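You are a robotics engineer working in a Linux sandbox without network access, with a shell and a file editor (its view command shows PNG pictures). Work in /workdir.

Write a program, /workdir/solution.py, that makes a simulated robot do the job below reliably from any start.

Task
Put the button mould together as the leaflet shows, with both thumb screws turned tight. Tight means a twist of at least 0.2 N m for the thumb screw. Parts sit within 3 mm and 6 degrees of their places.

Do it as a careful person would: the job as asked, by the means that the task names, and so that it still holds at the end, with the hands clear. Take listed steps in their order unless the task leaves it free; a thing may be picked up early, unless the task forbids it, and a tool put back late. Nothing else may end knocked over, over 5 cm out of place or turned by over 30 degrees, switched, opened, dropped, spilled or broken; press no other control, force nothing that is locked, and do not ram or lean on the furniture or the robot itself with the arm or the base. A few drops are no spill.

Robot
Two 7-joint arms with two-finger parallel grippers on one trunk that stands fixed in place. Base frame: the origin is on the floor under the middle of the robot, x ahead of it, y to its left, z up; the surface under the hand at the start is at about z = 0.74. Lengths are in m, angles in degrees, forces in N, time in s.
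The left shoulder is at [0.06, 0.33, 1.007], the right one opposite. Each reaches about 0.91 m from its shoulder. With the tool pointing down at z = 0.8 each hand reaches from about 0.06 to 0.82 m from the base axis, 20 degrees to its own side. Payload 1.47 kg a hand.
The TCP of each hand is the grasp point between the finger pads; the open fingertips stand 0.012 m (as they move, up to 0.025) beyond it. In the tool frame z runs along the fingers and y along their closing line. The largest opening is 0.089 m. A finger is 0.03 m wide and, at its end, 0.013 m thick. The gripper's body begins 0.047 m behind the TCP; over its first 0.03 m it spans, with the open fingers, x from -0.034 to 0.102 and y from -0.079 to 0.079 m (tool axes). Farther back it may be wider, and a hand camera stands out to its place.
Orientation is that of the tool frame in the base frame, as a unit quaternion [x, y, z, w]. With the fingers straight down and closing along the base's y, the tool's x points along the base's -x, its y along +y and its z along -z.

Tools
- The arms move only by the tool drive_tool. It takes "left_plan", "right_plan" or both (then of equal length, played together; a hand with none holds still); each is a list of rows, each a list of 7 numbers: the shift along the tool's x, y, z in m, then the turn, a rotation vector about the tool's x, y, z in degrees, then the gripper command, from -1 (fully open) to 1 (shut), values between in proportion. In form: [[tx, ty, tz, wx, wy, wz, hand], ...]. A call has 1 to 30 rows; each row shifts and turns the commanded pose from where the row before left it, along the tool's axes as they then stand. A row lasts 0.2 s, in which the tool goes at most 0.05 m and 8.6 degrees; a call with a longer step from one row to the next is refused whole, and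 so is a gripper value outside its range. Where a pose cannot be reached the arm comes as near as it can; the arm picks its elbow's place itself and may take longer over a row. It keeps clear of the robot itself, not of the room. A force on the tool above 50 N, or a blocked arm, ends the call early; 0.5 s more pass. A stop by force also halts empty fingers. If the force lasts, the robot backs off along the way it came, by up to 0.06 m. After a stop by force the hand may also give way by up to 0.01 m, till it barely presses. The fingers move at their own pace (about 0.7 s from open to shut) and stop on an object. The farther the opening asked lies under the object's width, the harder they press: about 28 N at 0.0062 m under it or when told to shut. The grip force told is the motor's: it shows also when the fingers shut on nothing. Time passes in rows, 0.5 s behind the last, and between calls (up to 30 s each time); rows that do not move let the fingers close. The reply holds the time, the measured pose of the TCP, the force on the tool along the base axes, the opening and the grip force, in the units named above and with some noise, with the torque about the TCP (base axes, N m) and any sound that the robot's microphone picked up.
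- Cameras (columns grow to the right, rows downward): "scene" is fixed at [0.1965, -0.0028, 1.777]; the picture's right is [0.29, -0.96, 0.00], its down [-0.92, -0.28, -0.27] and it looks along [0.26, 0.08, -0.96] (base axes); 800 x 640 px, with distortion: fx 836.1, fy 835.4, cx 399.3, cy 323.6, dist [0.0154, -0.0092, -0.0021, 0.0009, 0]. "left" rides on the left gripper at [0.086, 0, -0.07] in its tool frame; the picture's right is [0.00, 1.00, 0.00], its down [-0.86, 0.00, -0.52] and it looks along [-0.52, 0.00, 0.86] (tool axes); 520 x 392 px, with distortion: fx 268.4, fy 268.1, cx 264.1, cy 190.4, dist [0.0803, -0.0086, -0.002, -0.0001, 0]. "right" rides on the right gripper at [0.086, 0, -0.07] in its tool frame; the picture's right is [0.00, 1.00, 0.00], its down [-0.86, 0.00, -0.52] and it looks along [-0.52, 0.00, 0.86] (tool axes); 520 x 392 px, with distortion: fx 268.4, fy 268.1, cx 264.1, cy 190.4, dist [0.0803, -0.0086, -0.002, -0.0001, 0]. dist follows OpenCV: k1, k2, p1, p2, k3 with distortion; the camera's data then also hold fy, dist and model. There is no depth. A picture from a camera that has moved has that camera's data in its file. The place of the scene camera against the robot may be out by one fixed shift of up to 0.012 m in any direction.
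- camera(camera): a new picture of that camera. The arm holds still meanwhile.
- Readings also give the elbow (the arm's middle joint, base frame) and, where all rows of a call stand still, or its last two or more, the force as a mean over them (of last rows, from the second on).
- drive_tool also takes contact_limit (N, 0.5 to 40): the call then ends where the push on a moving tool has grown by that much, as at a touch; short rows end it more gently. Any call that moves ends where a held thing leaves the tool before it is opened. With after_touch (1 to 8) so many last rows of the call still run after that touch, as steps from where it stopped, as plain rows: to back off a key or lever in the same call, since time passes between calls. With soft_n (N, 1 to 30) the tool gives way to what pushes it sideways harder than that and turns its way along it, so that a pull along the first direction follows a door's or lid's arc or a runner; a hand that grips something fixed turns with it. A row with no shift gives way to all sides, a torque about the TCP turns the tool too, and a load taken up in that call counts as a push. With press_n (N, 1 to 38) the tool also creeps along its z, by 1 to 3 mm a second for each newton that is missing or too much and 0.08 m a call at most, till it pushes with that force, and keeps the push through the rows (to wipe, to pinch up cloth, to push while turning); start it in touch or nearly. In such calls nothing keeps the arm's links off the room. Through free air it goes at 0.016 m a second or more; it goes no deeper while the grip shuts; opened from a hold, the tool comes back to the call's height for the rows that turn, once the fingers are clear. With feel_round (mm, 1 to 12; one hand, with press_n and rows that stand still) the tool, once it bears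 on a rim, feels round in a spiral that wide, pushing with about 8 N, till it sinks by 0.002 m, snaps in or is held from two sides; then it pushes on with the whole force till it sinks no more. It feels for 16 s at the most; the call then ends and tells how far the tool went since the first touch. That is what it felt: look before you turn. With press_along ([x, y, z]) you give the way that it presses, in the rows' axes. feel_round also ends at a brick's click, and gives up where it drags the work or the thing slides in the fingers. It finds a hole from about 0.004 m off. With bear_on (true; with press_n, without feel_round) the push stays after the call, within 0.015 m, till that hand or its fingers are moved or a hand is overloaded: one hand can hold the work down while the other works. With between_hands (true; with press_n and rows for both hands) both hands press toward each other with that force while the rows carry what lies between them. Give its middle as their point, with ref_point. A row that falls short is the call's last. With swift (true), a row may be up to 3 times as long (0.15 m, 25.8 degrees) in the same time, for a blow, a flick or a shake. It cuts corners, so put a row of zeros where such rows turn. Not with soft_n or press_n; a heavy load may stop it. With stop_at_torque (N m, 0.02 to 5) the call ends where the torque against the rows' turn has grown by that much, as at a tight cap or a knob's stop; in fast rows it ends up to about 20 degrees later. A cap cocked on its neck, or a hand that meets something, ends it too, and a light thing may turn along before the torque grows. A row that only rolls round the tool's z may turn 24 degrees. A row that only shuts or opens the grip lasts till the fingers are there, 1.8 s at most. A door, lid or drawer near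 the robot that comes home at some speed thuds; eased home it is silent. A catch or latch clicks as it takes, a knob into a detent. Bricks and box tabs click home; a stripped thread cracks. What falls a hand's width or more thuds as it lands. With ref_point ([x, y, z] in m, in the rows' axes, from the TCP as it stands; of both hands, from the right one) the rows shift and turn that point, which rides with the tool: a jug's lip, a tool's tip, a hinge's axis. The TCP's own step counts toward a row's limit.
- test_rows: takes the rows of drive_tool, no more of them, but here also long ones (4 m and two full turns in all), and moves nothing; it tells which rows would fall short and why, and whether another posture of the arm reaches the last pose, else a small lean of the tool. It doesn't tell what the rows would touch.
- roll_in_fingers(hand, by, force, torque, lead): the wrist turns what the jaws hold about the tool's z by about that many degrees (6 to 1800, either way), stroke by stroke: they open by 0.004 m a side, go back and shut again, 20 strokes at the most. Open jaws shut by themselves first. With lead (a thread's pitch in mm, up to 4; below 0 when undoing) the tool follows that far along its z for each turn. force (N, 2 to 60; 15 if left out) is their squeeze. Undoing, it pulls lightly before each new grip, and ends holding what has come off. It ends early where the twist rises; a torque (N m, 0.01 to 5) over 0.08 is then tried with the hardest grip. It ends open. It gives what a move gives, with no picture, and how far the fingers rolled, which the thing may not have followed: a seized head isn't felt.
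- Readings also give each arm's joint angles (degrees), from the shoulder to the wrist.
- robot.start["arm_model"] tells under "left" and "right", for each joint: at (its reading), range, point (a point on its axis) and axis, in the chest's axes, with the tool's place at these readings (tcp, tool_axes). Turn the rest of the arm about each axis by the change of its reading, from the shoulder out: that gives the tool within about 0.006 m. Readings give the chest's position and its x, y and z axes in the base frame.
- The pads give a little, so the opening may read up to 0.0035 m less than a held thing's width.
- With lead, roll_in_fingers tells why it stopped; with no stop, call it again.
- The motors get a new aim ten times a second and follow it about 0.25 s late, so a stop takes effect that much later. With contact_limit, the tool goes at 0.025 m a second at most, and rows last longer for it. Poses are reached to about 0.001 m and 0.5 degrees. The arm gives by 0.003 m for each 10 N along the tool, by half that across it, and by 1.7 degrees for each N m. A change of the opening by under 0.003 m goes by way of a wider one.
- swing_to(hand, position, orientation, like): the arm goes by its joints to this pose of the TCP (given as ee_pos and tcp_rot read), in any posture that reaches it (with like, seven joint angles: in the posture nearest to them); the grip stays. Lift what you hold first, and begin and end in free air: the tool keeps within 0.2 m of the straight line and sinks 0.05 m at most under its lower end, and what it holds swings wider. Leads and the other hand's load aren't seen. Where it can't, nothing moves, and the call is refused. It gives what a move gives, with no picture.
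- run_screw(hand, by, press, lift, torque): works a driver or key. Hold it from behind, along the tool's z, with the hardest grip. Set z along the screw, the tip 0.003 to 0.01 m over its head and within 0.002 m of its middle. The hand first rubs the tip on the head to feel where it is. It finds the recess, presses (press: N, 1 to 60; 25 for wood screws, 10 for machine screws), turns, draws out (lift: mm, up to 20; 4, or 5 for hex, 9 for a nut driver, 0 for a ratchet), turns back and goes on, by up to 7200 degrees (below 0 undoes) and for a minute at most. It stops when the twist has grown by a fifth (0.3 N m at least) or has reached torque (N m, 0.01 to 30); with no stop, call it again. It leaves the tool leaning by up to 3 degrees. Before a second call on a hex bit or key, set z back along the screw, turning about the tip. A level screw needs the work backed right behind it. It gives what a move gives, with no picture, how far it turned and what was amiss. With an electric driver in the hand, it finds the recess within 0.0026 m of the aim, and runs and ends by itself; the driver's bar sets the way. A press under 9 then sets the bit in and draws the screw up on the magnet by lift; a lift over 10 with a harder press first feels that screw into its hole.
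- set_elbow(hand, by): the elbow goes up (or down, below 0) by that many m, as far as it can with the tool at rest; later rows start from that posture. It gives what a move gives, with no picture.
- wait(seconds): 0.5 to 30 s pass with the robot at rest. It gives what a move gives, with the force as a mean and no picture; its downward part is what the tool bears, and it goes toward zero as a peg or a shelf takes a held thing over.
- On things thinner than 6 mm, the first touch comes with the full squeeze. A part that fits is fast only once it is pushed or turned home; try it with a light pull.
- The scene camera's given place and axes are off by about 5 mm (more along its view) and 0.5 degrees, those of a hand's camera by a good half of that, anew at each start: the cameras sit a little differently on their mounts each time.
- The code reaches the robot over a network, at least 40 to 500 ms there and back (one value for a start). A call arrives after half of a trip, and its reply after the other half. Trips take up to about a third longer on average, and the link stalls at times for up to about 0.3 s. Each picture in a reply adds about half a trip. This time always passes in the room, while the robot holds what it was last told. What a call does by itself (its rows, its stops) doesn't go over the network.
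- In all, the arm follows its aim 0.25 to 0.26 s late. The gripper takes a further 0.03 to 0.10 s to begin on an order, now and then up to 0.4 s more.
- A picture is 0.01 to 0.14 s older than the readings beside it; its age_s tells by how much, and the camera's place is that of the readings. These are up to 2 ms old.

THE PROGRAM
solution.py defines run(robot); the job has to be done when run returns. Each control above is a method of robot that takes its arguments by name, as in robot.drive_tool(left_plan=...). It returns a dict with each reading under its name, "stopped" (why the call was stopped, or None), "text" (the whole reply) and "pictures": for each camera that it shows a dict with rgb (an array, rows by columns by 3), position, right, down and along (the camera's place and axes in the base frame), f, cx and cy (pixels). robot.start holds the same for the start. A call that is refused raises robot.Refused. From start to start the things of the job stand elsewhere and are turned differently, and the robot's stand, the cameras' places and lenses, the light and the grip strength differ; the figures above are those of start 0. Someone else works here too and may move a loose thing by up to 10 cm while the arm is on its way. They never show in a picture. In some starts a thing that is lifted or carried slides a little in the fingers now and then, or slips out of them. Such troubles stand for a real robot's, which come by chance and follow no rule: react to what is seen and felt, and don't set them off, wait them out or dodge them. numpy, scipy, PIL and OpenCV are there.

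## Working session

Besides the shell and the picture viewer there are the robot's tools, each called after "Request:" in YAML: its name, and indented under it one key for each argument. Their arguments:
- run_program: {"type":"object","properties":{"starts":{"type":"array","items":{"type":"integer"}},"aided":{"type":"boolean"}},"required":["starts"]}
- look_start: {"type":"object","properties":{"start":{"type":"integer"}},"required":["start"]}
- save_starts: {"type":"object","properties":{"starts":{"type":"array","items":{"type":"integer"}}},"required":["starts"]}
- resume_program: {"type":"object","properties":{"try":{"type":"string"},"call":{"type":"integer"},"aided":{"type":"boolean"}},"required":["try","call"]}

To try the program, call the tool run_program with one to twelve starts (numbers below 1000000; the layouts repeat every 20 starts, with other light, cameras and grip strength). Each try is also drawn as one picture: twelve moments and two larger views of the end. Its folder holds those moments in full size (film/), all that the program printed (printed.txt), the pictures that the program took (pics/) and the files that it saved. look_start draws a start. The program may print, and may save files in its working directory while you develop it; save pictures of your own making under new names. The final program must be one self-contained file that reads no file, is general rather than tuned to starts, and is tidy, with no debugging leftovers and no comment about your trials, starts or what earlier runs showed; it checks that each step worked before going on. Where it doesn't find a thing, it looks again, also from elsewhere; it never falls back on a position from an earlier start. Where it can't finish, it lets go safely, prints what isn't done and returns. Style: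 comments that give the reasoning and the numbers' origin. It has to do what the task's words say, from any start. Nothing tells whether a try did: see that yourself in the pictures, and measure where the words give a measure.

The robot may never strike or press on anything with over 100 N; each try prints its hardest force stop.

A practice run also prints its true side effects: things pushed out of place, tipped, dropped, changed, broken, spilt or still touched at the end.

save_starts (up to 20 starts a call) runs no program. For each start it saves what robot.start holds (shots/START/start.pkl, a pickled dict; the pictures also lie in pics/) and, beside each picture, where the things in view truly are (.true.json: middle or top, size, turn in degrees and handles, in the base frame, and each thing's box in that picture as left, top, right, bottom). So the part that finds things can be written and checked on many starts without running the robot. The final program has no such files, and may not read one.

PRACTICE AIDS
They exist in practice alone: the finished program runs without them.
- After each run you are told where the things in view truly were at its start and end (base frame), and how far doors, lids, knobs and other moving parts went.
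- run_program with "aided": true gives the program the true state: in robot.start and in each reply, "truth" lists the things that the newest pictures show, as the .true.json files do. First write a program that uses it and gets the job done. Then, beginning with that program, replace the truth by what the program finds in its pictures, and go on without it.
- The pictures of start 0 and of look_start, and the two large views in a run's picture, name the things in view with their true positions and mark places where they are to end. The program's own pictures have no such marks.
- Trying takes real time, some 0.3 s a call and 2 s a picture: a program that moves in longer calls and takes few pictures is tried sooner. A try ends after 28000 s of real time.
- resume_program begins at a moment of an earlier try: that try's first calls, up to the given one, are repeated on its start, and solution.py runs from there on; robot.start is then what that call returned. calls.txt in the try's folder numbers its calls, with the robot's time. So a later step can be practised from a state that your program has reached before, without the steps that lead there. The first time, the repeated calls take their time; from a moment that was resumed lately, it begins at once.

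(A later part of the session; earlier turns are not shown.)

```bash
cd /workdir; ls; wc -l src/*; cat build.py; cat src/a_base.py src/b_things.py src/c_arm.py
```

```text
build.py
dev_log.py
dev_truth.py
dev_world.py
fake.py
geo0.py
geo1.py
geo2.py
harness.py
kin0.py
kin1.py
mont.py
pics
probe_work.py
runs
shots
solution.py
src
start0
tmp
   82 src/a_base.py
  138 src/b_things.py
  182 src/c_arm.py
  184 src/d_room.py
  104 src/e_plan.py
  319 src/f_view.py
  116 src/g_find.py
   86 src/h_hands.py
   85 src/i_survey.py
  325 src/j_job.py
 1621 total
import glob,sys
def source(dev=True):
    text=''.join(open(f).read() for f in sorted(glob.glob('/workdir/src/?_*.py')))
    return text if dev else ''.join(l for l in text.splitlines(True) if not l.rstrip().endswith('# DEV'))
def load():
    open('/workdir/tmp/built.py','w').write(source()+'\nNOTES=False\ndef inject(*a): pass\ndef note(*a):\n    if NOTES: print("NOTE",*a)\n'); sys.path.insert(0,'/workdir/tmp')
    import built; return built
if __name__=='__main__':
    dev='dev' in sys.argv
    open('/workdir/solution.py','w').write(source(dev)+(open('/workdir/harness.py').read() if dev else '')+''.join(open(f).read() for f in sys.argv[2:]))
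"""Assembles the button mould in the leaflet's order.

The base is fixed to the bench (step 1). Into it go the four cores (2), the locating pin (3) and
the four pillars (4); the springs go over the pillars (5), the stripper plate over all (6), and
the two thumb screws are turned tight (7).

Both hand cameras are first calibrated on the base's holes. Every part is then found in pictures,
gripped in a way that suits both its place and its seat, felt into the seat and checked there.
Lengths are in m, forces in N; poses are 4 x 4 matrices in the robot's base frame.
"""
import re
from dataclasses import dataclass, replace
from itertools import product

import cv2
import numpy as np
from scipy.ndimage import gaussian_filter1d
from scipy.optimize import least_squares
from scipy.spatial import cKDTree
from scipy.spatial.transform import Rotation

X, Y, Z = np.eye(3)
NOTHING = np.zeros((0, 3))      # an empty cloud of points
BENCH = 0.74                    # the bench top, from the robot's data
SAFE = BENCH + 0.125            # what travels stays above this; the finished mould is 0.12 high


class Trouble(Exception):
    """A step did not work out; the text says what was seen or felt."""


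# ---------------------------------------------------------------- poses

def unit(v):
    return v / np.linalg.norm(v, axis=-1, keepdims=True)


def shift(v):
    pose = np.eye(4)
    pose[:3, 3] = v
    return pose


def turn(axis, degrees):
    pose = np.eye(4)
    pose[:3, :3] = Rotation.from_rotvec(np.radians(degrees) * axis).as_matrix()
    return pose


def nudge(six):
    """The pose given by a shift and a rotation vector in radians."""
    pose = shift(six[:3])
    pose[:3, :3] = Rotation.from_rotvec(six[3:]).as_matrix()
    return pose


def carry(pose, points):
    """Points given in a pose's frame (or in each of a stack of poses), in the outer frame."""
    return points @ np.swapaxes(pose[..., :3, :3], -1, -2) + pose[..., None, :3, 3]


def along(foot, axis):
    """The pose of a round thing: z is its axis, and y lies level."""
    level = np.cross(Z, axis)
    level = unit(level) if np.linalg.norm(level) > 1e-6 else Y
    pose = shift(foot)
    pose[:3, :3] = np.column_stack([np.cross(level, axis), level, axis])
    return pose


def lean_of(pose):
    """Degrees between a pose's z and the vertical."""
    return np.degrees(np.arccos(np.clip(pose[2, 2], -1, 1)))


def apart(a, b):
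    """The level distance between two points."""
    return np.hypot(a[0] - b[0], a[1] - b[1])


inverse = np.linalg.inv
DOWN = turn(Y, 180)             # fingers straight down, closing along y


# ---------------------------------------------------------------- the things
# Sizes were measured in calibrated close-up pictures.

@dataclass(frozen=True, eq=False)
class Kind:
    """A round part. Heights count along its axis from the end that goes in first."""
    name: str
    count: int
    cue: str                    # its colour, see View.colour_cues
    profile: tuple              # (height, radius) from foot to top
    rims: tuple                 # the heights of the rims that show in its outline, its top face last
    width: float                # its diameter where it is gripped
    tips: float                 # how far down the fingertips come when it stands
    pinch: float                # where it is pinched when it lies
    seat: float                 # the height of its foot over the base's face when it is home

    @property
    def length(self):
        return self.profile[-1][0]

    @property
    def face(self):
        return self.rims[-1]

    def radius(self, height):
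        return np.interp(height, *np.transpose(self.profile))


CORE = Kind("core", 4, "copper",
            ((0, .0113), (.0007, .012), (.02, .012), (.0201, .0135), (.053, .0135), (.062, .0115),
             (.0621, .002), (.067, .002)), (.0007, .0201, .053, .062), .027, .029, .038, -.02)
PIN = Kind("locating pin", 1, "copper", ((0, .0044), (.0007, .005), (.059, .005), (.062, .0035)),
           (.0007, .059, .062), .01, .046, .048, -.02)
PILLAR = Kind("pillar", 4, "pale", ((0, .0054), (.0007, .006), (.069, .006), (.076, .0037)),
              (.0007, .069, .076), .012, .04, .052, -.02)
SPRING = Kind("spring", 4, "blue",
              ((0, .0075), (.001, .0095), (.0025, .0104), (.0195, .0104), (.021, .0095), (.022, .0075)),
              (.0025, .0195), .021, .006, .011, 0.)
SCREW = Kind("thumb screw", 2, "black",
             ((0, .0033), (.001, .0038), (.038, .0038), (.0381, .007), (.066, .007), (.0661, .0137),
              (.08, .0137)), (.001, .0381, .0661, .08), .028, .066, .073, -.008)
KINDS = (CORE, PIN, PILLAR, SPRING, SCREW)
# Where there is no room at a screw's head, it is moved by its neck or by its thread.
SCREW_GRIPS = (SCREW, replace(SCREW, width=.014, pinch=.047), replace(SCREW, width=.0076, pinch=.015))
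PITCH = .00125                  # of an M8 thread
THREAD_ENTRY = -.001            # the height of a screw's foot when it is stood in its hole


@dataclass(frozen=True, eq=False)
class Block:
    """A flat thing with holes. Its pose is the middle of its top face, y along its length."""
    name: str
    half: tuple                 # half its width and length
    top: float                  # the face's height over the bench
    holes: tuple                # (x, y, radius)
    width: float = 0.           # the thickness of its lifting eye


CORE_HOLES = tuple(product((-.024, .024), (-.031, .031)))
PILLAR_HOLES = tuple(product((-.04, .04), (-.066, .066)))
SCREW_HOLES = ((0, -.066), (0, .066))
PIN_HOLES = ((-.044, 0),)
SEATS = {CORE: CORE_HOLES, PIN: PIN_HOLES, PILLAR: PILLAR_HOLES, SPRING: PILLAR_HOLES,
         SCREW: SCREW_HOLES}
RACK_PLACES = tuple((-.028, .047 * k) for k in (-1.5, -.5, .5, 1.5))


def mould_holes(*radii):
    groups = (CORE_HOLES, PILLAR_HOLES, SCREW_HOLES, PIN_HOLES)
    return tuple((x, y, radius) for group, radius in zip(groups, radii) for x, y in group)


BASE = Block("base", (.06, .085), .04, mould_holes(.0121, .00615, .004, .00515))
PLATE = Block("stripper plate", (.056, .082), .022, mould_holes(.014, .0065, .00455, .00575), .008)
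RACK = Block("pillar rack", (.052, .095), .018, tuple((.028, y, .0125) for _, y in RACK_PLACES))
STAND = Block("pin block", (.02, .07), .04, ((0, -.05, .005), (0, .05, .005)))
EYE_TOP = .037                  # the lifting eye's top over the plate's face
PLATE_THICKNESS = .008
PLATE_SEAT = SPRING.length + PLATE_THICKNESS    # the plate's face over the base's, when home
LEAFLET_HALF, LEAFLET_HEIGHT, LEAFLET_LEAN = .215, .28, 28  # it leans back by that many degrees


@dataclass(eq=False)
class Part:
    kind: Kind
    pose: np.ndarray            # at its foot, z along its axis
    score: float = 1.           # how well the picture agreed with it

    def at(self, height):
        return self.pose[:3, 3] + height * self.pose[:3, 2]

    @property
    def middle(self):
        return self.at(self.kind.length / 2)

    @property
    def stands(self):
        return lean_of(self.pose) < 25


def rings(kind, count, step=None):
    """Rings of points round a part, as an array of heights by angles by 3."""
    heights = np.array(kind.profile)[:, 0]
    if step:
        heights = np.union1d(heights, np.arange(0, kind.length, step))
    angles = np.linspace(0, 2 * np.pi, count, endpoint=False)
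    circle = np.column_stack([np.cos(angles), np.sin(angles), 0 * angles])
    return kind.radius(heights)[:, None, None] * circle + heights[:, None, None] * Z


def box_points(low, high, step):
    """Points on the top and the sides of a box."""
    ticks = [np.linspace(a, b, int((b - a) / step) + 2) for a, b in zip(low, high)]
    grid = np.stack(np.meshgrid(*ticks), -1).reshape(-1, 3)
    return grid[(np.isclose(grid[:, :2], low[:2]) | np.isclose(grid[:, :2], high[:2])).any(1)
                | np.isclose(grid[:, 2], high[2])]


# The H-shaped rest on which the plate comes, in the plate's frame.
REST = np.vstack([box_points((-x, y0, -PLATE.top), (x, y1, -PLATE_THICKNESS), .005)
                  for x, y0, y1 in ((.066, -.056, -.046), (.066, .046, .056), (.005, -.046, .046))])


def skin(thing):
    """Points on a thing's surface in its own frame, dense enough to stop a finger."""
    if isinstance(thing, Kind):
        return np.vstack([rings(thing, 16, .004).reshape(-1, 3), thing.length * Z])
    x, y = thing.half
    points = box_points((-x, -y, -thing.top), (x, y, 0), .005)
    if thing is BASE:           # its wider foot and the hose nipples at the back
        return np.vstack([points, box_points((-x - .003, -y - .016, -.04), (x + .003, y + .016, -.02), .005),
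                          *(box_points((x, side - .005, -.03), (x + .027, side + .005, -.008), .005)
                            for side in (-.05, .05))])
    if thing is PLATE:
        return np.vstack([points, box_points((-.014, -.004, 0), (.014, .004, EYE_TOP), .005)])
    return points


# ---------------------------------------------------------------- the arms

WIDEST = 0.089                  # the largest opening
PAD = 0.015                     # half a finger's width


def tip_of(opening):
    """How far the fingertips stand beyond the TCP: they swing on 55 mm links (12 to 25 mm)."""
    return np.sqrt(.055 ** 2 - (opening / 2 - .009) ** 2) - .03


def hand_boxes(narrow, wide):
    """Boxes (low corner, high corner) in the tool frame that hold the hand at these openings."""
    tip, inner, outer = max(tip_of(narrow), tip_of(wide)), narrow / 2, wide / 2
    boxes = [((-.034, -.05, -.15), (.034, .05, -.047)),             # body
             ((.034, -.016, -.115), (.115, .016, -.06))]            # camera and its stalk
    for thick, start, end in ((.007, .012, 0), (.013, .052, .012), (.035, .11, .052)):
        boxes.append(((-PAD, inner, tip - start), (PAD, outer + thick, tip - end)))
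        boxes.append(((-PAD, -outer - thick, tip - start), (PAD, -inner, tip - end)))
    return np.array(boxes)


def corners_of(boxes):
    return np.array([corner for box in boxes for corner in product(*box.T)])


class Arm:
    """One arm: its model, its latest readings and its simple moves."""

    # Joint 3 is held at each of these while the rest is solved; that spans the elbow's freedom.
    ELBOW_TURNS = np.radians([-90, -60, -40, -25, -12, 0, 12, 25, 40, 60, 90])

    # Each joint keeps 8 degrees off its stops and within these bounds. A stretched elbow jerks; and
    # for an arm folded onto itself, swing_to picks another posture and with it an unchecked way.
    HABITS = np.array([(-180, -80, -180, 45, -120, -35, -180), (180, 90, 180, 169, 120, 125, 180)])

    def __init__(self, robot, readings, side):
        self.robot, self.readings, self.side = robot, readings, side
        self.outward = 1 if side == "left" else -1          # the arms mirror each other
        model = robot.start["arm_model"][side]
        chest = shift(robot.start["chest position"])
        chest[:3, :3] = np.transpose(robot.start["chest axes"])
        self.zero = np.radians(model["at"])
        self.limits = np.radians(np.clip(np.add(model["range"], (8, -8)), *self.HABITS[..., None]))
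        self.points = carry(chest, np.array(model["point"]))
        self.axes = unit(np.array(model["axis"]) @ chest[:3, :3].T)
        tool = shift(model["tcp"])
        tool[:3, :3] = Rotation.from_matrix(np.transpose(model["tool_axes"])).as_matrix()
        self.tool = chest @ tool
        picture = robot.start["pictures"][side]
        camera = shift(picture["position"])
        camera[:3, :3] = Rotation.from_matrix(
            np.transpose([picture[axis] for axis in ("right", "down", "along")])).as_matrix()
        self.camera = inverse(self.pose) @ camera       # its given place in the tool frame
        self.mount = np.zeros(6)        # where it truly sits against that
        self.aim = WIDEST               # the opening asked for
        self.resting = self.joints      # the posture in which it waits while the other arm works
        self.load = NOTHING             # the outline of what it holds, in the tool frame

    # -- readings

    def read(self, name):
        return np.array(self.readings[f"{self.side}_{name}"], float)

    @property
    def pose(self):
        pose = shift(self.read("ee_pos"))
        pose[:3, :3] = Rotation.from_quat(self.read("tcp_rot")).as_matrix()
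        return pose

    @property
    def joints(self):
        return np.radians(self.read("joint angles"))

    @property
    def opening(self):
        return float(self.read("opening"))

    # -- model; each takes a stack of postures

    def forward(self, joints):
        """The tool's poses, and a point on each joint's axis with its direction."""
        spin, slide = np.tile(np.eye(3), (len(joints), 1, 1)), np.zeros((len(joints), 3))
        points, axes = [], []
        for point, axis, angle in zip(self.points, self.axes, (joints - self.zero).T):
            points.append(spin @ point + slide)
            axes.append(spin @ axis)
            spin = spin @ Rotation.from_rotvec(angle[:, None] * axis).as_matrix()
            slide = points[-1] - spin @ point
        moved = np.tile(np.eye(4), (len(joints), 1, 1))
        moved[:, :3, :3], moved[:, :3, 3] = spin, slide
        return moved @ self.tool, np.stack(points, 1), np.stack(axes, 1)

    def follow(self, joints, goals, rounds, free=np.ones(7)):
        """Least joint steps toward the goals, as drive_tool takes them; and which got there."""
        for _ in range(rounds):
            poses, points, axes = self.forward(joints)
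            twist = Rotation.from_matrix(goals[:, :3, :3] @ np.swapaxes(poses[:, :3, :3], 1, 2))
            error = np.hstack([goals[:, :3, 3] - poses[:, :3, 3], twist.as_rotvec()])
            effect = np.dstack([np.cross(axes, poses[:, None, :3, 3] - points), axes]) * free[:, None]
            square = np.swapaxes(effect, 1, 2) @ effect + 1e-5 * np.eye(6)
            step = (effect @ np.linalg.solve(square, error[..., None]))[..., 0]
            joints = joints + step / np.maximum(1, abs(step).max(1, keepdims=True) / .4)
        return joints, abs(error).max(1) < 5e-4

    def postures(self, goals):
        """For each goal one posture per elbow turn, as one stack; and which reach their goal."""
        goals = np.repeat(goals, len(self.ELBOW_TURNS), 0)
        wrist = goals[:, :3, 3] - .25 * goals[:, :3, 2] - self.points[0]
        joints = np.tile(np.radians([0., 0, 0, 120, 0, 60, 0]), (len(goals), 1))
        joints[:, 2] = np.resize(self.ELBOW_TURNS, len(goals))
        joints[:, 0] = -self.outward * np.arctan2(wrist[:, 1], wrist[:, 0]) - joints[:, 2]
        poses, _, axes = self.forward(joints)
        joints[:, 6] = np.arctan2((np.cross(poses[:, :3, 1], goals[:, :3, 1]) * axes[:, 6]).sum(1),
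                                  (poses[:, :3, 1] * goals[:, :3, 1]).sum(1))
        joints, reached = self.follow(joints, goals, 14, np.array([1., 1, 0, 1, 1, 1, 1]))
        return (joints + np.pi) % (2 * np.pi) - np.pi, reached

    def within_limits(self, joints):
        return ((joints > self.limits[:, 0]) & (joints < self.limits[:, 1])).all(1)

    def balls(self, joints):
        """Balls that cover the arm from the elbow to the gripper's body: centres and radii.

        Their places were fitted to the arm's outline in pictures. The elbow's housing and the
        forearm's bow both stand out to the arm's own side.
        """
        poses, points, axes = self.forward(joints)
        elbow, wrist = points[:, 3], points[:, 5]
        hinge, bow = self.outward * axes[:, 3], self.outward * axes[:, 5]
        back = axes[:, 4] * np.sign(((elbow - wrist) * axes[:, 4]).sum(1, keepdims=True))
        balls = [(elbow, .05), (elbow + .07 * hinge, .05), (wrist + .3 * back + .045 * hinge, .052),
                 (wrist + .24 * back, .05), (wrist + .18 * back, .048),
                 (wrist + .13 * back + .03 * bow, .04), (wrist + .07 * back + .065 * bow, .036),
                 (wrist + .06 * bow, .046), (wrist, .046), (wrist - .04 * bow, .046)]
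        balls += [(poses[:, :3, 3] - k * poses[:, :3, 2], .046) for k in (.28, .24, .2, .16)]
        return np.stack([centre for centre, _ in balls], 1), np.array([r for _, r in balls])

    # -- moves

    def call(self, control, **arguments):
        reply = getattr(self.robot, control)(**arguments)
        self.readings.update({name: value for name, value in reply.items()
                              if name.startswith(("left_", "right_"))})
        return reply

    def drive(self, steps, **options):
        rows = [[*map(float, step), 1 - 2 * self.aim / WIDEST] for step in steps]
        return self.call("drive_tool", **{f"{self.side}_plan": rows}, **options)

    def line(self, goal, pace=.03, **options):
        """A straight move from the measured pose, `pace` per row. Only a touch asked for may end it."""
        start = self.pose
        way = goal[:3, 3] - start[:3, 3]
        twist = Rotation.from_matrix(start[:3, :3].T @ goal[:3, :3]).as_rotvec(degrees=True)
        if np.linalg.norm(twist) < .25:     # the readings' last digit is 0.11 degrees
            twist = 0 * twist
        count = int(min(30, max(np.linalg.norm(way) / pace, np.linalg.norm(twist) / 8) + 1))
        spins = start[:3, :3] @ Rotation.from_rotvec(
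            np.outer(np.arange(count) / count, twist), degrees=True).as_matrix()
        stopped = self.drive([[*(way @ spin / count), *(twist / count)] for spin in spins],
                             **options)["stopped"]
        if stopped and "contact_limit" not in options:
            raise Trouble(stopped)

    def rise(self, height, pace=.03, **options):
        self.line(shift(height * Z) @ self.pose, pace, **options)

    def fingers(self, opening):
        self.aim = opening
        self.drive([np.zeros(6)])

    def holds(self, thing):
        """The pads give, so the opening may read 3.5 mm less than a held thing's width."""
        return abs(self.opening - thing.width) < .004

    def swing(self, joints, goal):
        return self.call("swing_to", hand=self.side, position=goal[:3, 3].tolist(),
                         orientation=Rotation.from_matrix(goal[:3, :3]).as_quat().tolist(),
                         like=np.degrees(joints).tolist())["stopped"]
```

```bash
cd /workdir; cat src/d_room.py src/e_plan.py
```

```text
# ---------------------------------------------------------------- keeping clear

class Room:
    """What is known of the bench, and how much room a hand or an arm has there."""

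    def __init__(self, arms):
        self.arms = arms
        self.blocks = {}                # the pose of each flat thing
        self.loose, self.fitted = [], []
        self.plate_is_on = False
        self.rest = NOTHING             # points on the rest on which the plate came
        self.leaflet = None             # the middle of its lower edge, x pointing behind it
        self.front = .2                 # the bench's near edge
        # Until the wall on the left is seen: the left arm's shoulder surely has room to turn.
        self.wall = .45
        self.neighbour = -.45           # where the next workplace begins on the right

    def seat(self, kind, hole):
        return self.blocks[BASE] @ shift((*hole, kind.seat))

    def missing(self, kind):
        return kind.count - sum(part.kind is kind for part in self.loose + self.fitted)

    @property
    def window(self):
        """The corners of the part of the bench where the job's things can be."""
        return (self.front, self.neighbour), (self.front + .6, self.wall - .015)

    def shapes(self, without=None, parts=True):
        """The leaflet, the next workplace, the blocks and the fitted parts as convex clouds of points."""
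        back = LEAFLET_HEIGHT * np.tan(np.radians(LEAFLET_LEAN))
        section = ((0, 0), (back, LEAFLET_HEIGHT), (back + .05, LEAFLET_HEIGHT), (back + .05, 0))
        shapes = [carry(self.leaflet, np.array([(x, side * LEAFLET_HALF, z)
                                                for (x, z), side in product(section, (-1, 1))]))]
        shapes.append(np.array([*product((self.front, self.front + .6), (self.neighbour, self.neighbour - .25),
                                         [BENCH])]))
        shapes += [carry(pose, skin(block)) for block, pose in self.blocks.items() if block is not without]
        return shapes + [carry(part.pose, skin(part.kind)) for part in self.fitted if parts]

    def block_at(self, point):
        """The top one of the blocks that lie under or over a point, if any does."""
        under = [block for block, pose in self.blocks.items()
                 if (abs(carry(inverse(pose), point[None])[0, :2]) < block.half).all()]
        return max(under, key=lambda block: self.blocks[block][2, 3], default=None)

    def floor_at(self, point):
        block = self.block_at(point)
        return self.blocks[block][2, 3] if block else BENCH

    def cloud(self, without=None, finished=False):
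        """Points on everything on the bench, now or once the mould is `finished` but for its screws."""
        blocks, parts = dict(self.blocks), self.loose + self.fitted
        if finished:
            blocks[PLATE] = blocks[BASE] @ shift(PLATE_SEAT * Z)
            parts = [part for part in parts if part.kind is SCREW]
            parts += [Part(kind, self.seat(kind, hole)) for kind in (CORE, PIN, PILLAR) for hole in SEATS[kind]]
        points = [carry(pose, skin(block)) for block, pose in blocks.items() if block is not without]
        points += [carry(part.pose, skin(part.kind)) for part in parts if part is not without]
        return np.vstack([*points, self.rest])

    def free_spots(self, cloud):
        """Places on the bench with room for a hand all round, the handiest first."""
        (x0, y0), (x1, y1) = self.window
        spots = np.array([*product(np.arange(x0 + .08, x1, .02), np.arange(y0 + .1, y1, .02), [BENCH])])
        room = np.minimum(self.gap_to_walls(spots) - .04, cKDTree(cloud[:, :2]).query(spots[:, :2])[0])
        # Both hands work best about 0.45 ahead and 0.2 to their own side.
        worth = np.minimum(room, .08) - .1 * np.hypot(spots[:, 0] - .45, abs(spots[:, 1]) - .2)
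        chosen = []
        for k in np.argsort(-worth):
            if room[k] > .045 and all(apart(spots[k], spot) > .07 for spot in chosen):
                chosen.append(spots[k])
        return chosen[:5]

    def gap_to_walls(self, points):
        """The distance of points from the wall, the next workplace and the leaflet with all behind it."""
        over = points[..., 2] - BENCH - LEAFLET_HEIGHT          # nothing on the bench is taller
        gap = np.minimum(self.wall - points[..., 1], np.maximum(over, points[..., 1] - self.neighbour))
        if self.leaflet is None:        # until it is seen, it may stand anywhere well ahead
            return np.minimum(gap, np.maximum(over, .5 - points[..., 0]))
        x, y, z = np.moveaxis((points - self.leaflet[:3, 3]) @ self.leaflet[:3, :3], -1, 0)
        lean = np.radians(LEAFLET_LEAN)
        faces = [z * np.sin(lean) - x * np.cos(lean), abs(y) - LEAFLET_HALF, over]
        return np.minimum(gap, np.maximum.reduce(faces))

    def arm_gap(self, arm, joints, outline, now=False):
        """For each posture the least room of the arm, and of `outline` in its tool frame.

        The other arm is taken as it stands `now`, or else as resting.
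        """
        centres, radii = arm.balls(joints)
        hand = carry(arm.forward(joints)[0], outline)
        points = np.concatenate([centres, hand], 1)
        radii = np.concatenate([radii, np.zeros(len(outline))])
        gap = self.gap_to_walls(points)
        # The trunk's mast stands just behind the robot's middle.
        gap = np.minimum(gap, np.hypot(points[..., 0] + .05, points[..., 1]) - .1)
        for other in self.arms:
            # Each arm stands on a column that widens at the shoulder.
            x, y, z = np.moveaxis(points - other.points[0], -1, 0)
            column = np.maximum(np.hypot(x, y) - np.where(z > -.1, .1, .07), z - .06)
            first = 7 if other is arm else 0            # its own elbow belongs there
            gap[:, first:] = np.minimum(gap, column)[:, first:]
            if other is not arm:
                posture = (other.joints if now else other.resting)[None]
                theirs, sizes = other.balls(posture)
                theirs = np.vstack([theirs[0], carry(other.forward(posture)[0][0], -.05 * Z[None])])
                spans = np.linalg.norm(points[:, :, None] - theirs, axis=-1) - np.append(sizes, .12)
                gap = np.minimum(gap, spans.min(2) - .02)
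        gap[:, :centres.shape[1]] = np.minimum(gap[:, :centres.shape[1]], centres[..., 2] - SAFE + .02)
        return (gap - radii).min(1)

    def hand_gap(self, poses, boxes, cloud):
        """For each tool pose the least room between the hand and the things on the bench."""
        near = cloud[np.linalg.norm(cloud - poses[:, :3, 3].mean(0), axis=1) < .2]
        middles, halves = boxes.mean(1), np.diff(boxes, axis=1)[:, 0] / 2
        gaps = np.full(len(poses), .05)
        for k, pose in enumerate(poses):
            if len(near):
                beyond = abs(carry(inverse(pose), near)[:, None] - middles) - halves
                gaps[k] = min(.05, np.linalg.norm(np.maximum(beyond, 0), axis=2).min())
        # The bench itself is known to a fraction of a mm, so it gets 3 mm of credit.
        return np.minimum(gaps, carry(poses, corners_of(boxes))[..., 2].min(1) - BENCH + .003)

    def path_is_free(self, arm, postures):
        """Whether swings through these postures keep clear, or as clear as their ends are."""
        outline = np.vstack([corners_of(hand_boxes(arm.opening, arm.opening)), arm.load])
        path = np.vstack([np.linspace(a, b, int(abs(b - a).max() / .07) + 2)
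                          for a, b in zip(postures, postures[1:])])
        gaps = self.arm_gap(arm, path, outline, now=True)
        lowest = carry(arm.forward(path)[0], outline)[..., 2].min(1)
        return (gaps.min() > min(.012, gaps[0], gaps[-1]) - .002
                and lowest.min() > min(SAFE, lowest[0], lowest[-1]) - .008)

    def route(self, arm, goal):
        """Postures to swing through to a goal posture: straight, else by way of open air."""
        start = arm.joints
        if self.path_is_free(arm, [start, goal]):
            return [goal]
        ends = arm.forward(np.array([start, goal]))[0][:, :3, 3]
        high = max(BENCH + .25, ends[:, 2].max())
        spots = [(*ends.mean(0)[:2], high), (.45, .12 * arm.outward, high),
                 (.4, .2 * arm.outward, high + .08), (.5, 0, high + .08)]
        vias, reached = arm.postures(np.array([shift(spot) @ turn(Z, 180) @ DOWN for spot in spots]))
        vias = vias[reached & arm.within_limits(vias)]
        routes = []
        for via in vias:        # the wrist is turned on the way there, on the way on, or in between
            first, last = np.append(via[:6], start[6]), np.append(via[:6], goal[6])
            routes += [[(first + last) / 2], [first], [last], [first, last]]
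        # A slanting hand with a long load may need a way round that none of these give.
        others = (start + goal) / 2 + np.random.default_rng(0).normal(0, .3, (400, 7))
        lift = arm.forward(others)[0][:, 2, 3] - ends[:, 2].max()
        for choice in (routes, others[arm.within_limits(others) & (lift > 0) & (lift < .15), None]):
            for way in sorted(([start, *route, goal] for route in choice),
                              key=lambda way: len(way) * .5 + abs(np.diff(way, axis=0)).max(1).sum()):
                if self.path_is_free(arm, way):
                    return way[1:]
        return None

    def stances(self, arm, lows, highs, outline, start):
        """Postures at the high poses from which the arm can also go straight to the low ones.

        Gives (cost, index of the pose, posture), best first. The cost counts the joints' way
        from `start`, a low elbow, a twisted wrist and want of room.
        """
        joints, good = arm.postures(highs)
        which = np.repeat(np.arange(len(highs)), len(arm.ELBOW_TURNS))
        good &= arm.within_limits(joints)
        joints, which = joints[good], which[good]
        if not len(joints):
            return []
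        lower, good = joints, np.ones(len(joints), bool)
        gap = self.arm_gap(arm, joints, outline)
        for share in (.5, 1):
            lower, reached = arm.follow(lower, (highs + share * (lows - highs))[which], 5)
            good &= reached & arm.within_limits(lower)
            gap = np.minimum(gap, self.arm_gap(arm, lower, outline))
        good &= (gap > .008) & (abs(lower - joints).max(1) < 1)
        _, points, axes = arm.forward(lower)
        cost = (abs(joints - start) @ (.15, .1, .15, .1, .1, .1, .12) + 3 * axes[:, 3, 2] ** 2
                + .3 * abs(lower[:, 4]) + .15 * abs(lower[:, 2]) + 60 * np.maximum(.03 - gap, 0)
                + 2 * np.maximum(np.radians(65) - lower[:, 3], 0))
        return [(cost[k], which[k], joints[k]) for k in np.argsort(cost) if good[k]]


# ---------------------------------------------------------------- choosing a grip

DEEP = .010                     # a standing part's axis crosses the pads this far from their tips
EVERY_WAY = np.arange(0, 360, 15)
SLANTS = (30, 42, 54, 66)       # of the tool to a lying part; it then leans as much to hold it upright


@dataclass(eq=False)
class Reach:
    """One end of a carry: where the thing is, the tool's pose there and above, and the posture."""
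    arm: Arm
    hold: np.ndarray            # the tool's pose in the thing's frame
    thing: np.ndarray
    high: np.ndarray
    joints: np.ndarray
    opening: float              # as wide as the neighbours allow
    cost: float

    @property
    def low(self):
        return self.thing @ self.hold


def standing_holds(kind):
    """Ways to hold an upright part, each with a penalty. The tool leans only to gain reach."""
    asides = (0, .006, -.006) if kind is PIN else (0,)      # the pin's seat is close to two cores
    for tilt, aside in product((0, 15, -15, 30, -30), asides):
        angle = np.radians(tilt)
        height = kind.tips + DEEP * np.cos(angle) + PAD * abs(np.sin(angle))
        yield (abs(tilt) / 10 + 20 * abs(aside), shift(height * Z) @ turn(Y, tilt) @ DOWN
               @ shift((aside, 0, DEEP - tip_of(kind.width))))


def lying_holds(part, tilts):
    """Ways to hold a lying part with the tool at these angles to its axis, each with a penalty.

    The fingers' lowest corner stays 2 mm over the bench. The part then lies along a chord of the
    pads; the chord's middle is put at the pinch, and a short chord holds badly.
    """
    kind = part.kind
    depth = min(part.at(kind.pinch)[2] - carry(part.pose, skin(kind))[:, 2].min() - .002, .011)
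    pad = np.array([(x, 0, tip_of(kind.width) - z)
                    for x, z in product(np.linspace(-PAD, PAD, 61), np.linspace(0, .03, 61))])
    for tilt, flip in product(tilts, (0, 180)):
        hold = shift(kind.pinch * Z) @ turn(Y, -tilt) @ DOWN @ turn(Z, flip)
        heights = carry(part.pose @ hold, pad)[:, 2]
        chord = pad[abs(heights - heights.min() - depth) < .0004]
        length = np.linalg.norm(np.ptp(chord, axis=0))
        yield (abs(tilt - 42) / 15 + 150 * max(0, .015 - length), hold @ shift(-chord.mean(0)))


def best_reach(room, arm, thing, poses, hold, cloud, start, margins, lift):
    """The best of these poses of a thing at which to take or leave it with this hold.

    The hand comes straight down by at least `lift`, its fingers a margin wider than the thing on
    either side. It needs 1.5 mm of room, and less than 6 mm counts against a pose.
    """
    width, lows = thing.width, poses @ hold
    shoulder = np.linalg.norm(lows[:, :3, 3] - .3 * lows[:, :3, 2] - arm.points[0], axis=1)
    poses, lows = poses[shoulder < .8], lows[shoulder < .8]
    if not len(poses):
        return None
    penalties, openings = np.full(len(lows), np.inf), np.zeros(len(lows))
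    for rank, margin in enumerate(margins):
        todo = penalties > .4 * rank
        if todo.any():
            boxes = hand_boxes(width, width + 2 * margin)
            gaps = np.min([room.hand_gap(shift(up * Z) @ lows[todo], boxes, cloud)
                           for up in (0, .03)], axis=0)
            penalty = np.where(gaps > .0015, .4 * rank + 500 * np.maximum(.006 - gaps, 0), np.inf)
            openings[todo] = np.where(penalty < penalties[todo], width + 2 * margin, openings[todo])
            penalties[todo] = np.minimum(penalty, penalties[todo])
    free = np.flatnonzero(penalties < np.inf)
    if not len(free):
        return None
    rise = max(lift, SAFE - poses[0, 2, 3] + .01)       # the plate hangs 8 mm under its face
    highs = shift(rise * Z) @ lows[free]
    outline = corners_of(hand_boxes(width, width + 2 * margins[0]))
    found = [Reach(arm, hold, poses[free[k]], highs[k], joints, openings[free[k]],
                   cost + penalties[free[k]])
             for cost, k, joints in room.stances(arm, lows[free], highs, outline, start)]
    return min(found, key=lambda reach: reach.cost, default=None)


def spun(pose, angles=EVERY_WAY):
    """A pose turned about its own axis: a round part looks the same in each of these."""
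    return np.array([pose @ turn(Z, angle) for angle in angles])


def plan_carry(room, thing, sources, targets, holds, cloud, arm):
    """The hold that suits both ends of a carry best: a Reach for each, or None."""
    best, least = None, np.inf
    for penalty, hold in sorted(holds, key=lambda hold: hold[0]):
        if penalty + .5 > least:
            break
        take = best_reach(room, arm, thing, sources, hold, cloud, arm.joints, (.011, .007, .004), .1)
        if take is None or penalty + take.cost > least:
            continue
        leave = best_reach(room, arm, thing, targets, hold, cloud, take.joints, (.004, .0025), .1)
        if leave is not None and penalty + take.cost + leave.cost < least:
            best, least = (take, leave), penalty + take.cost + leave.cost
    return best
```

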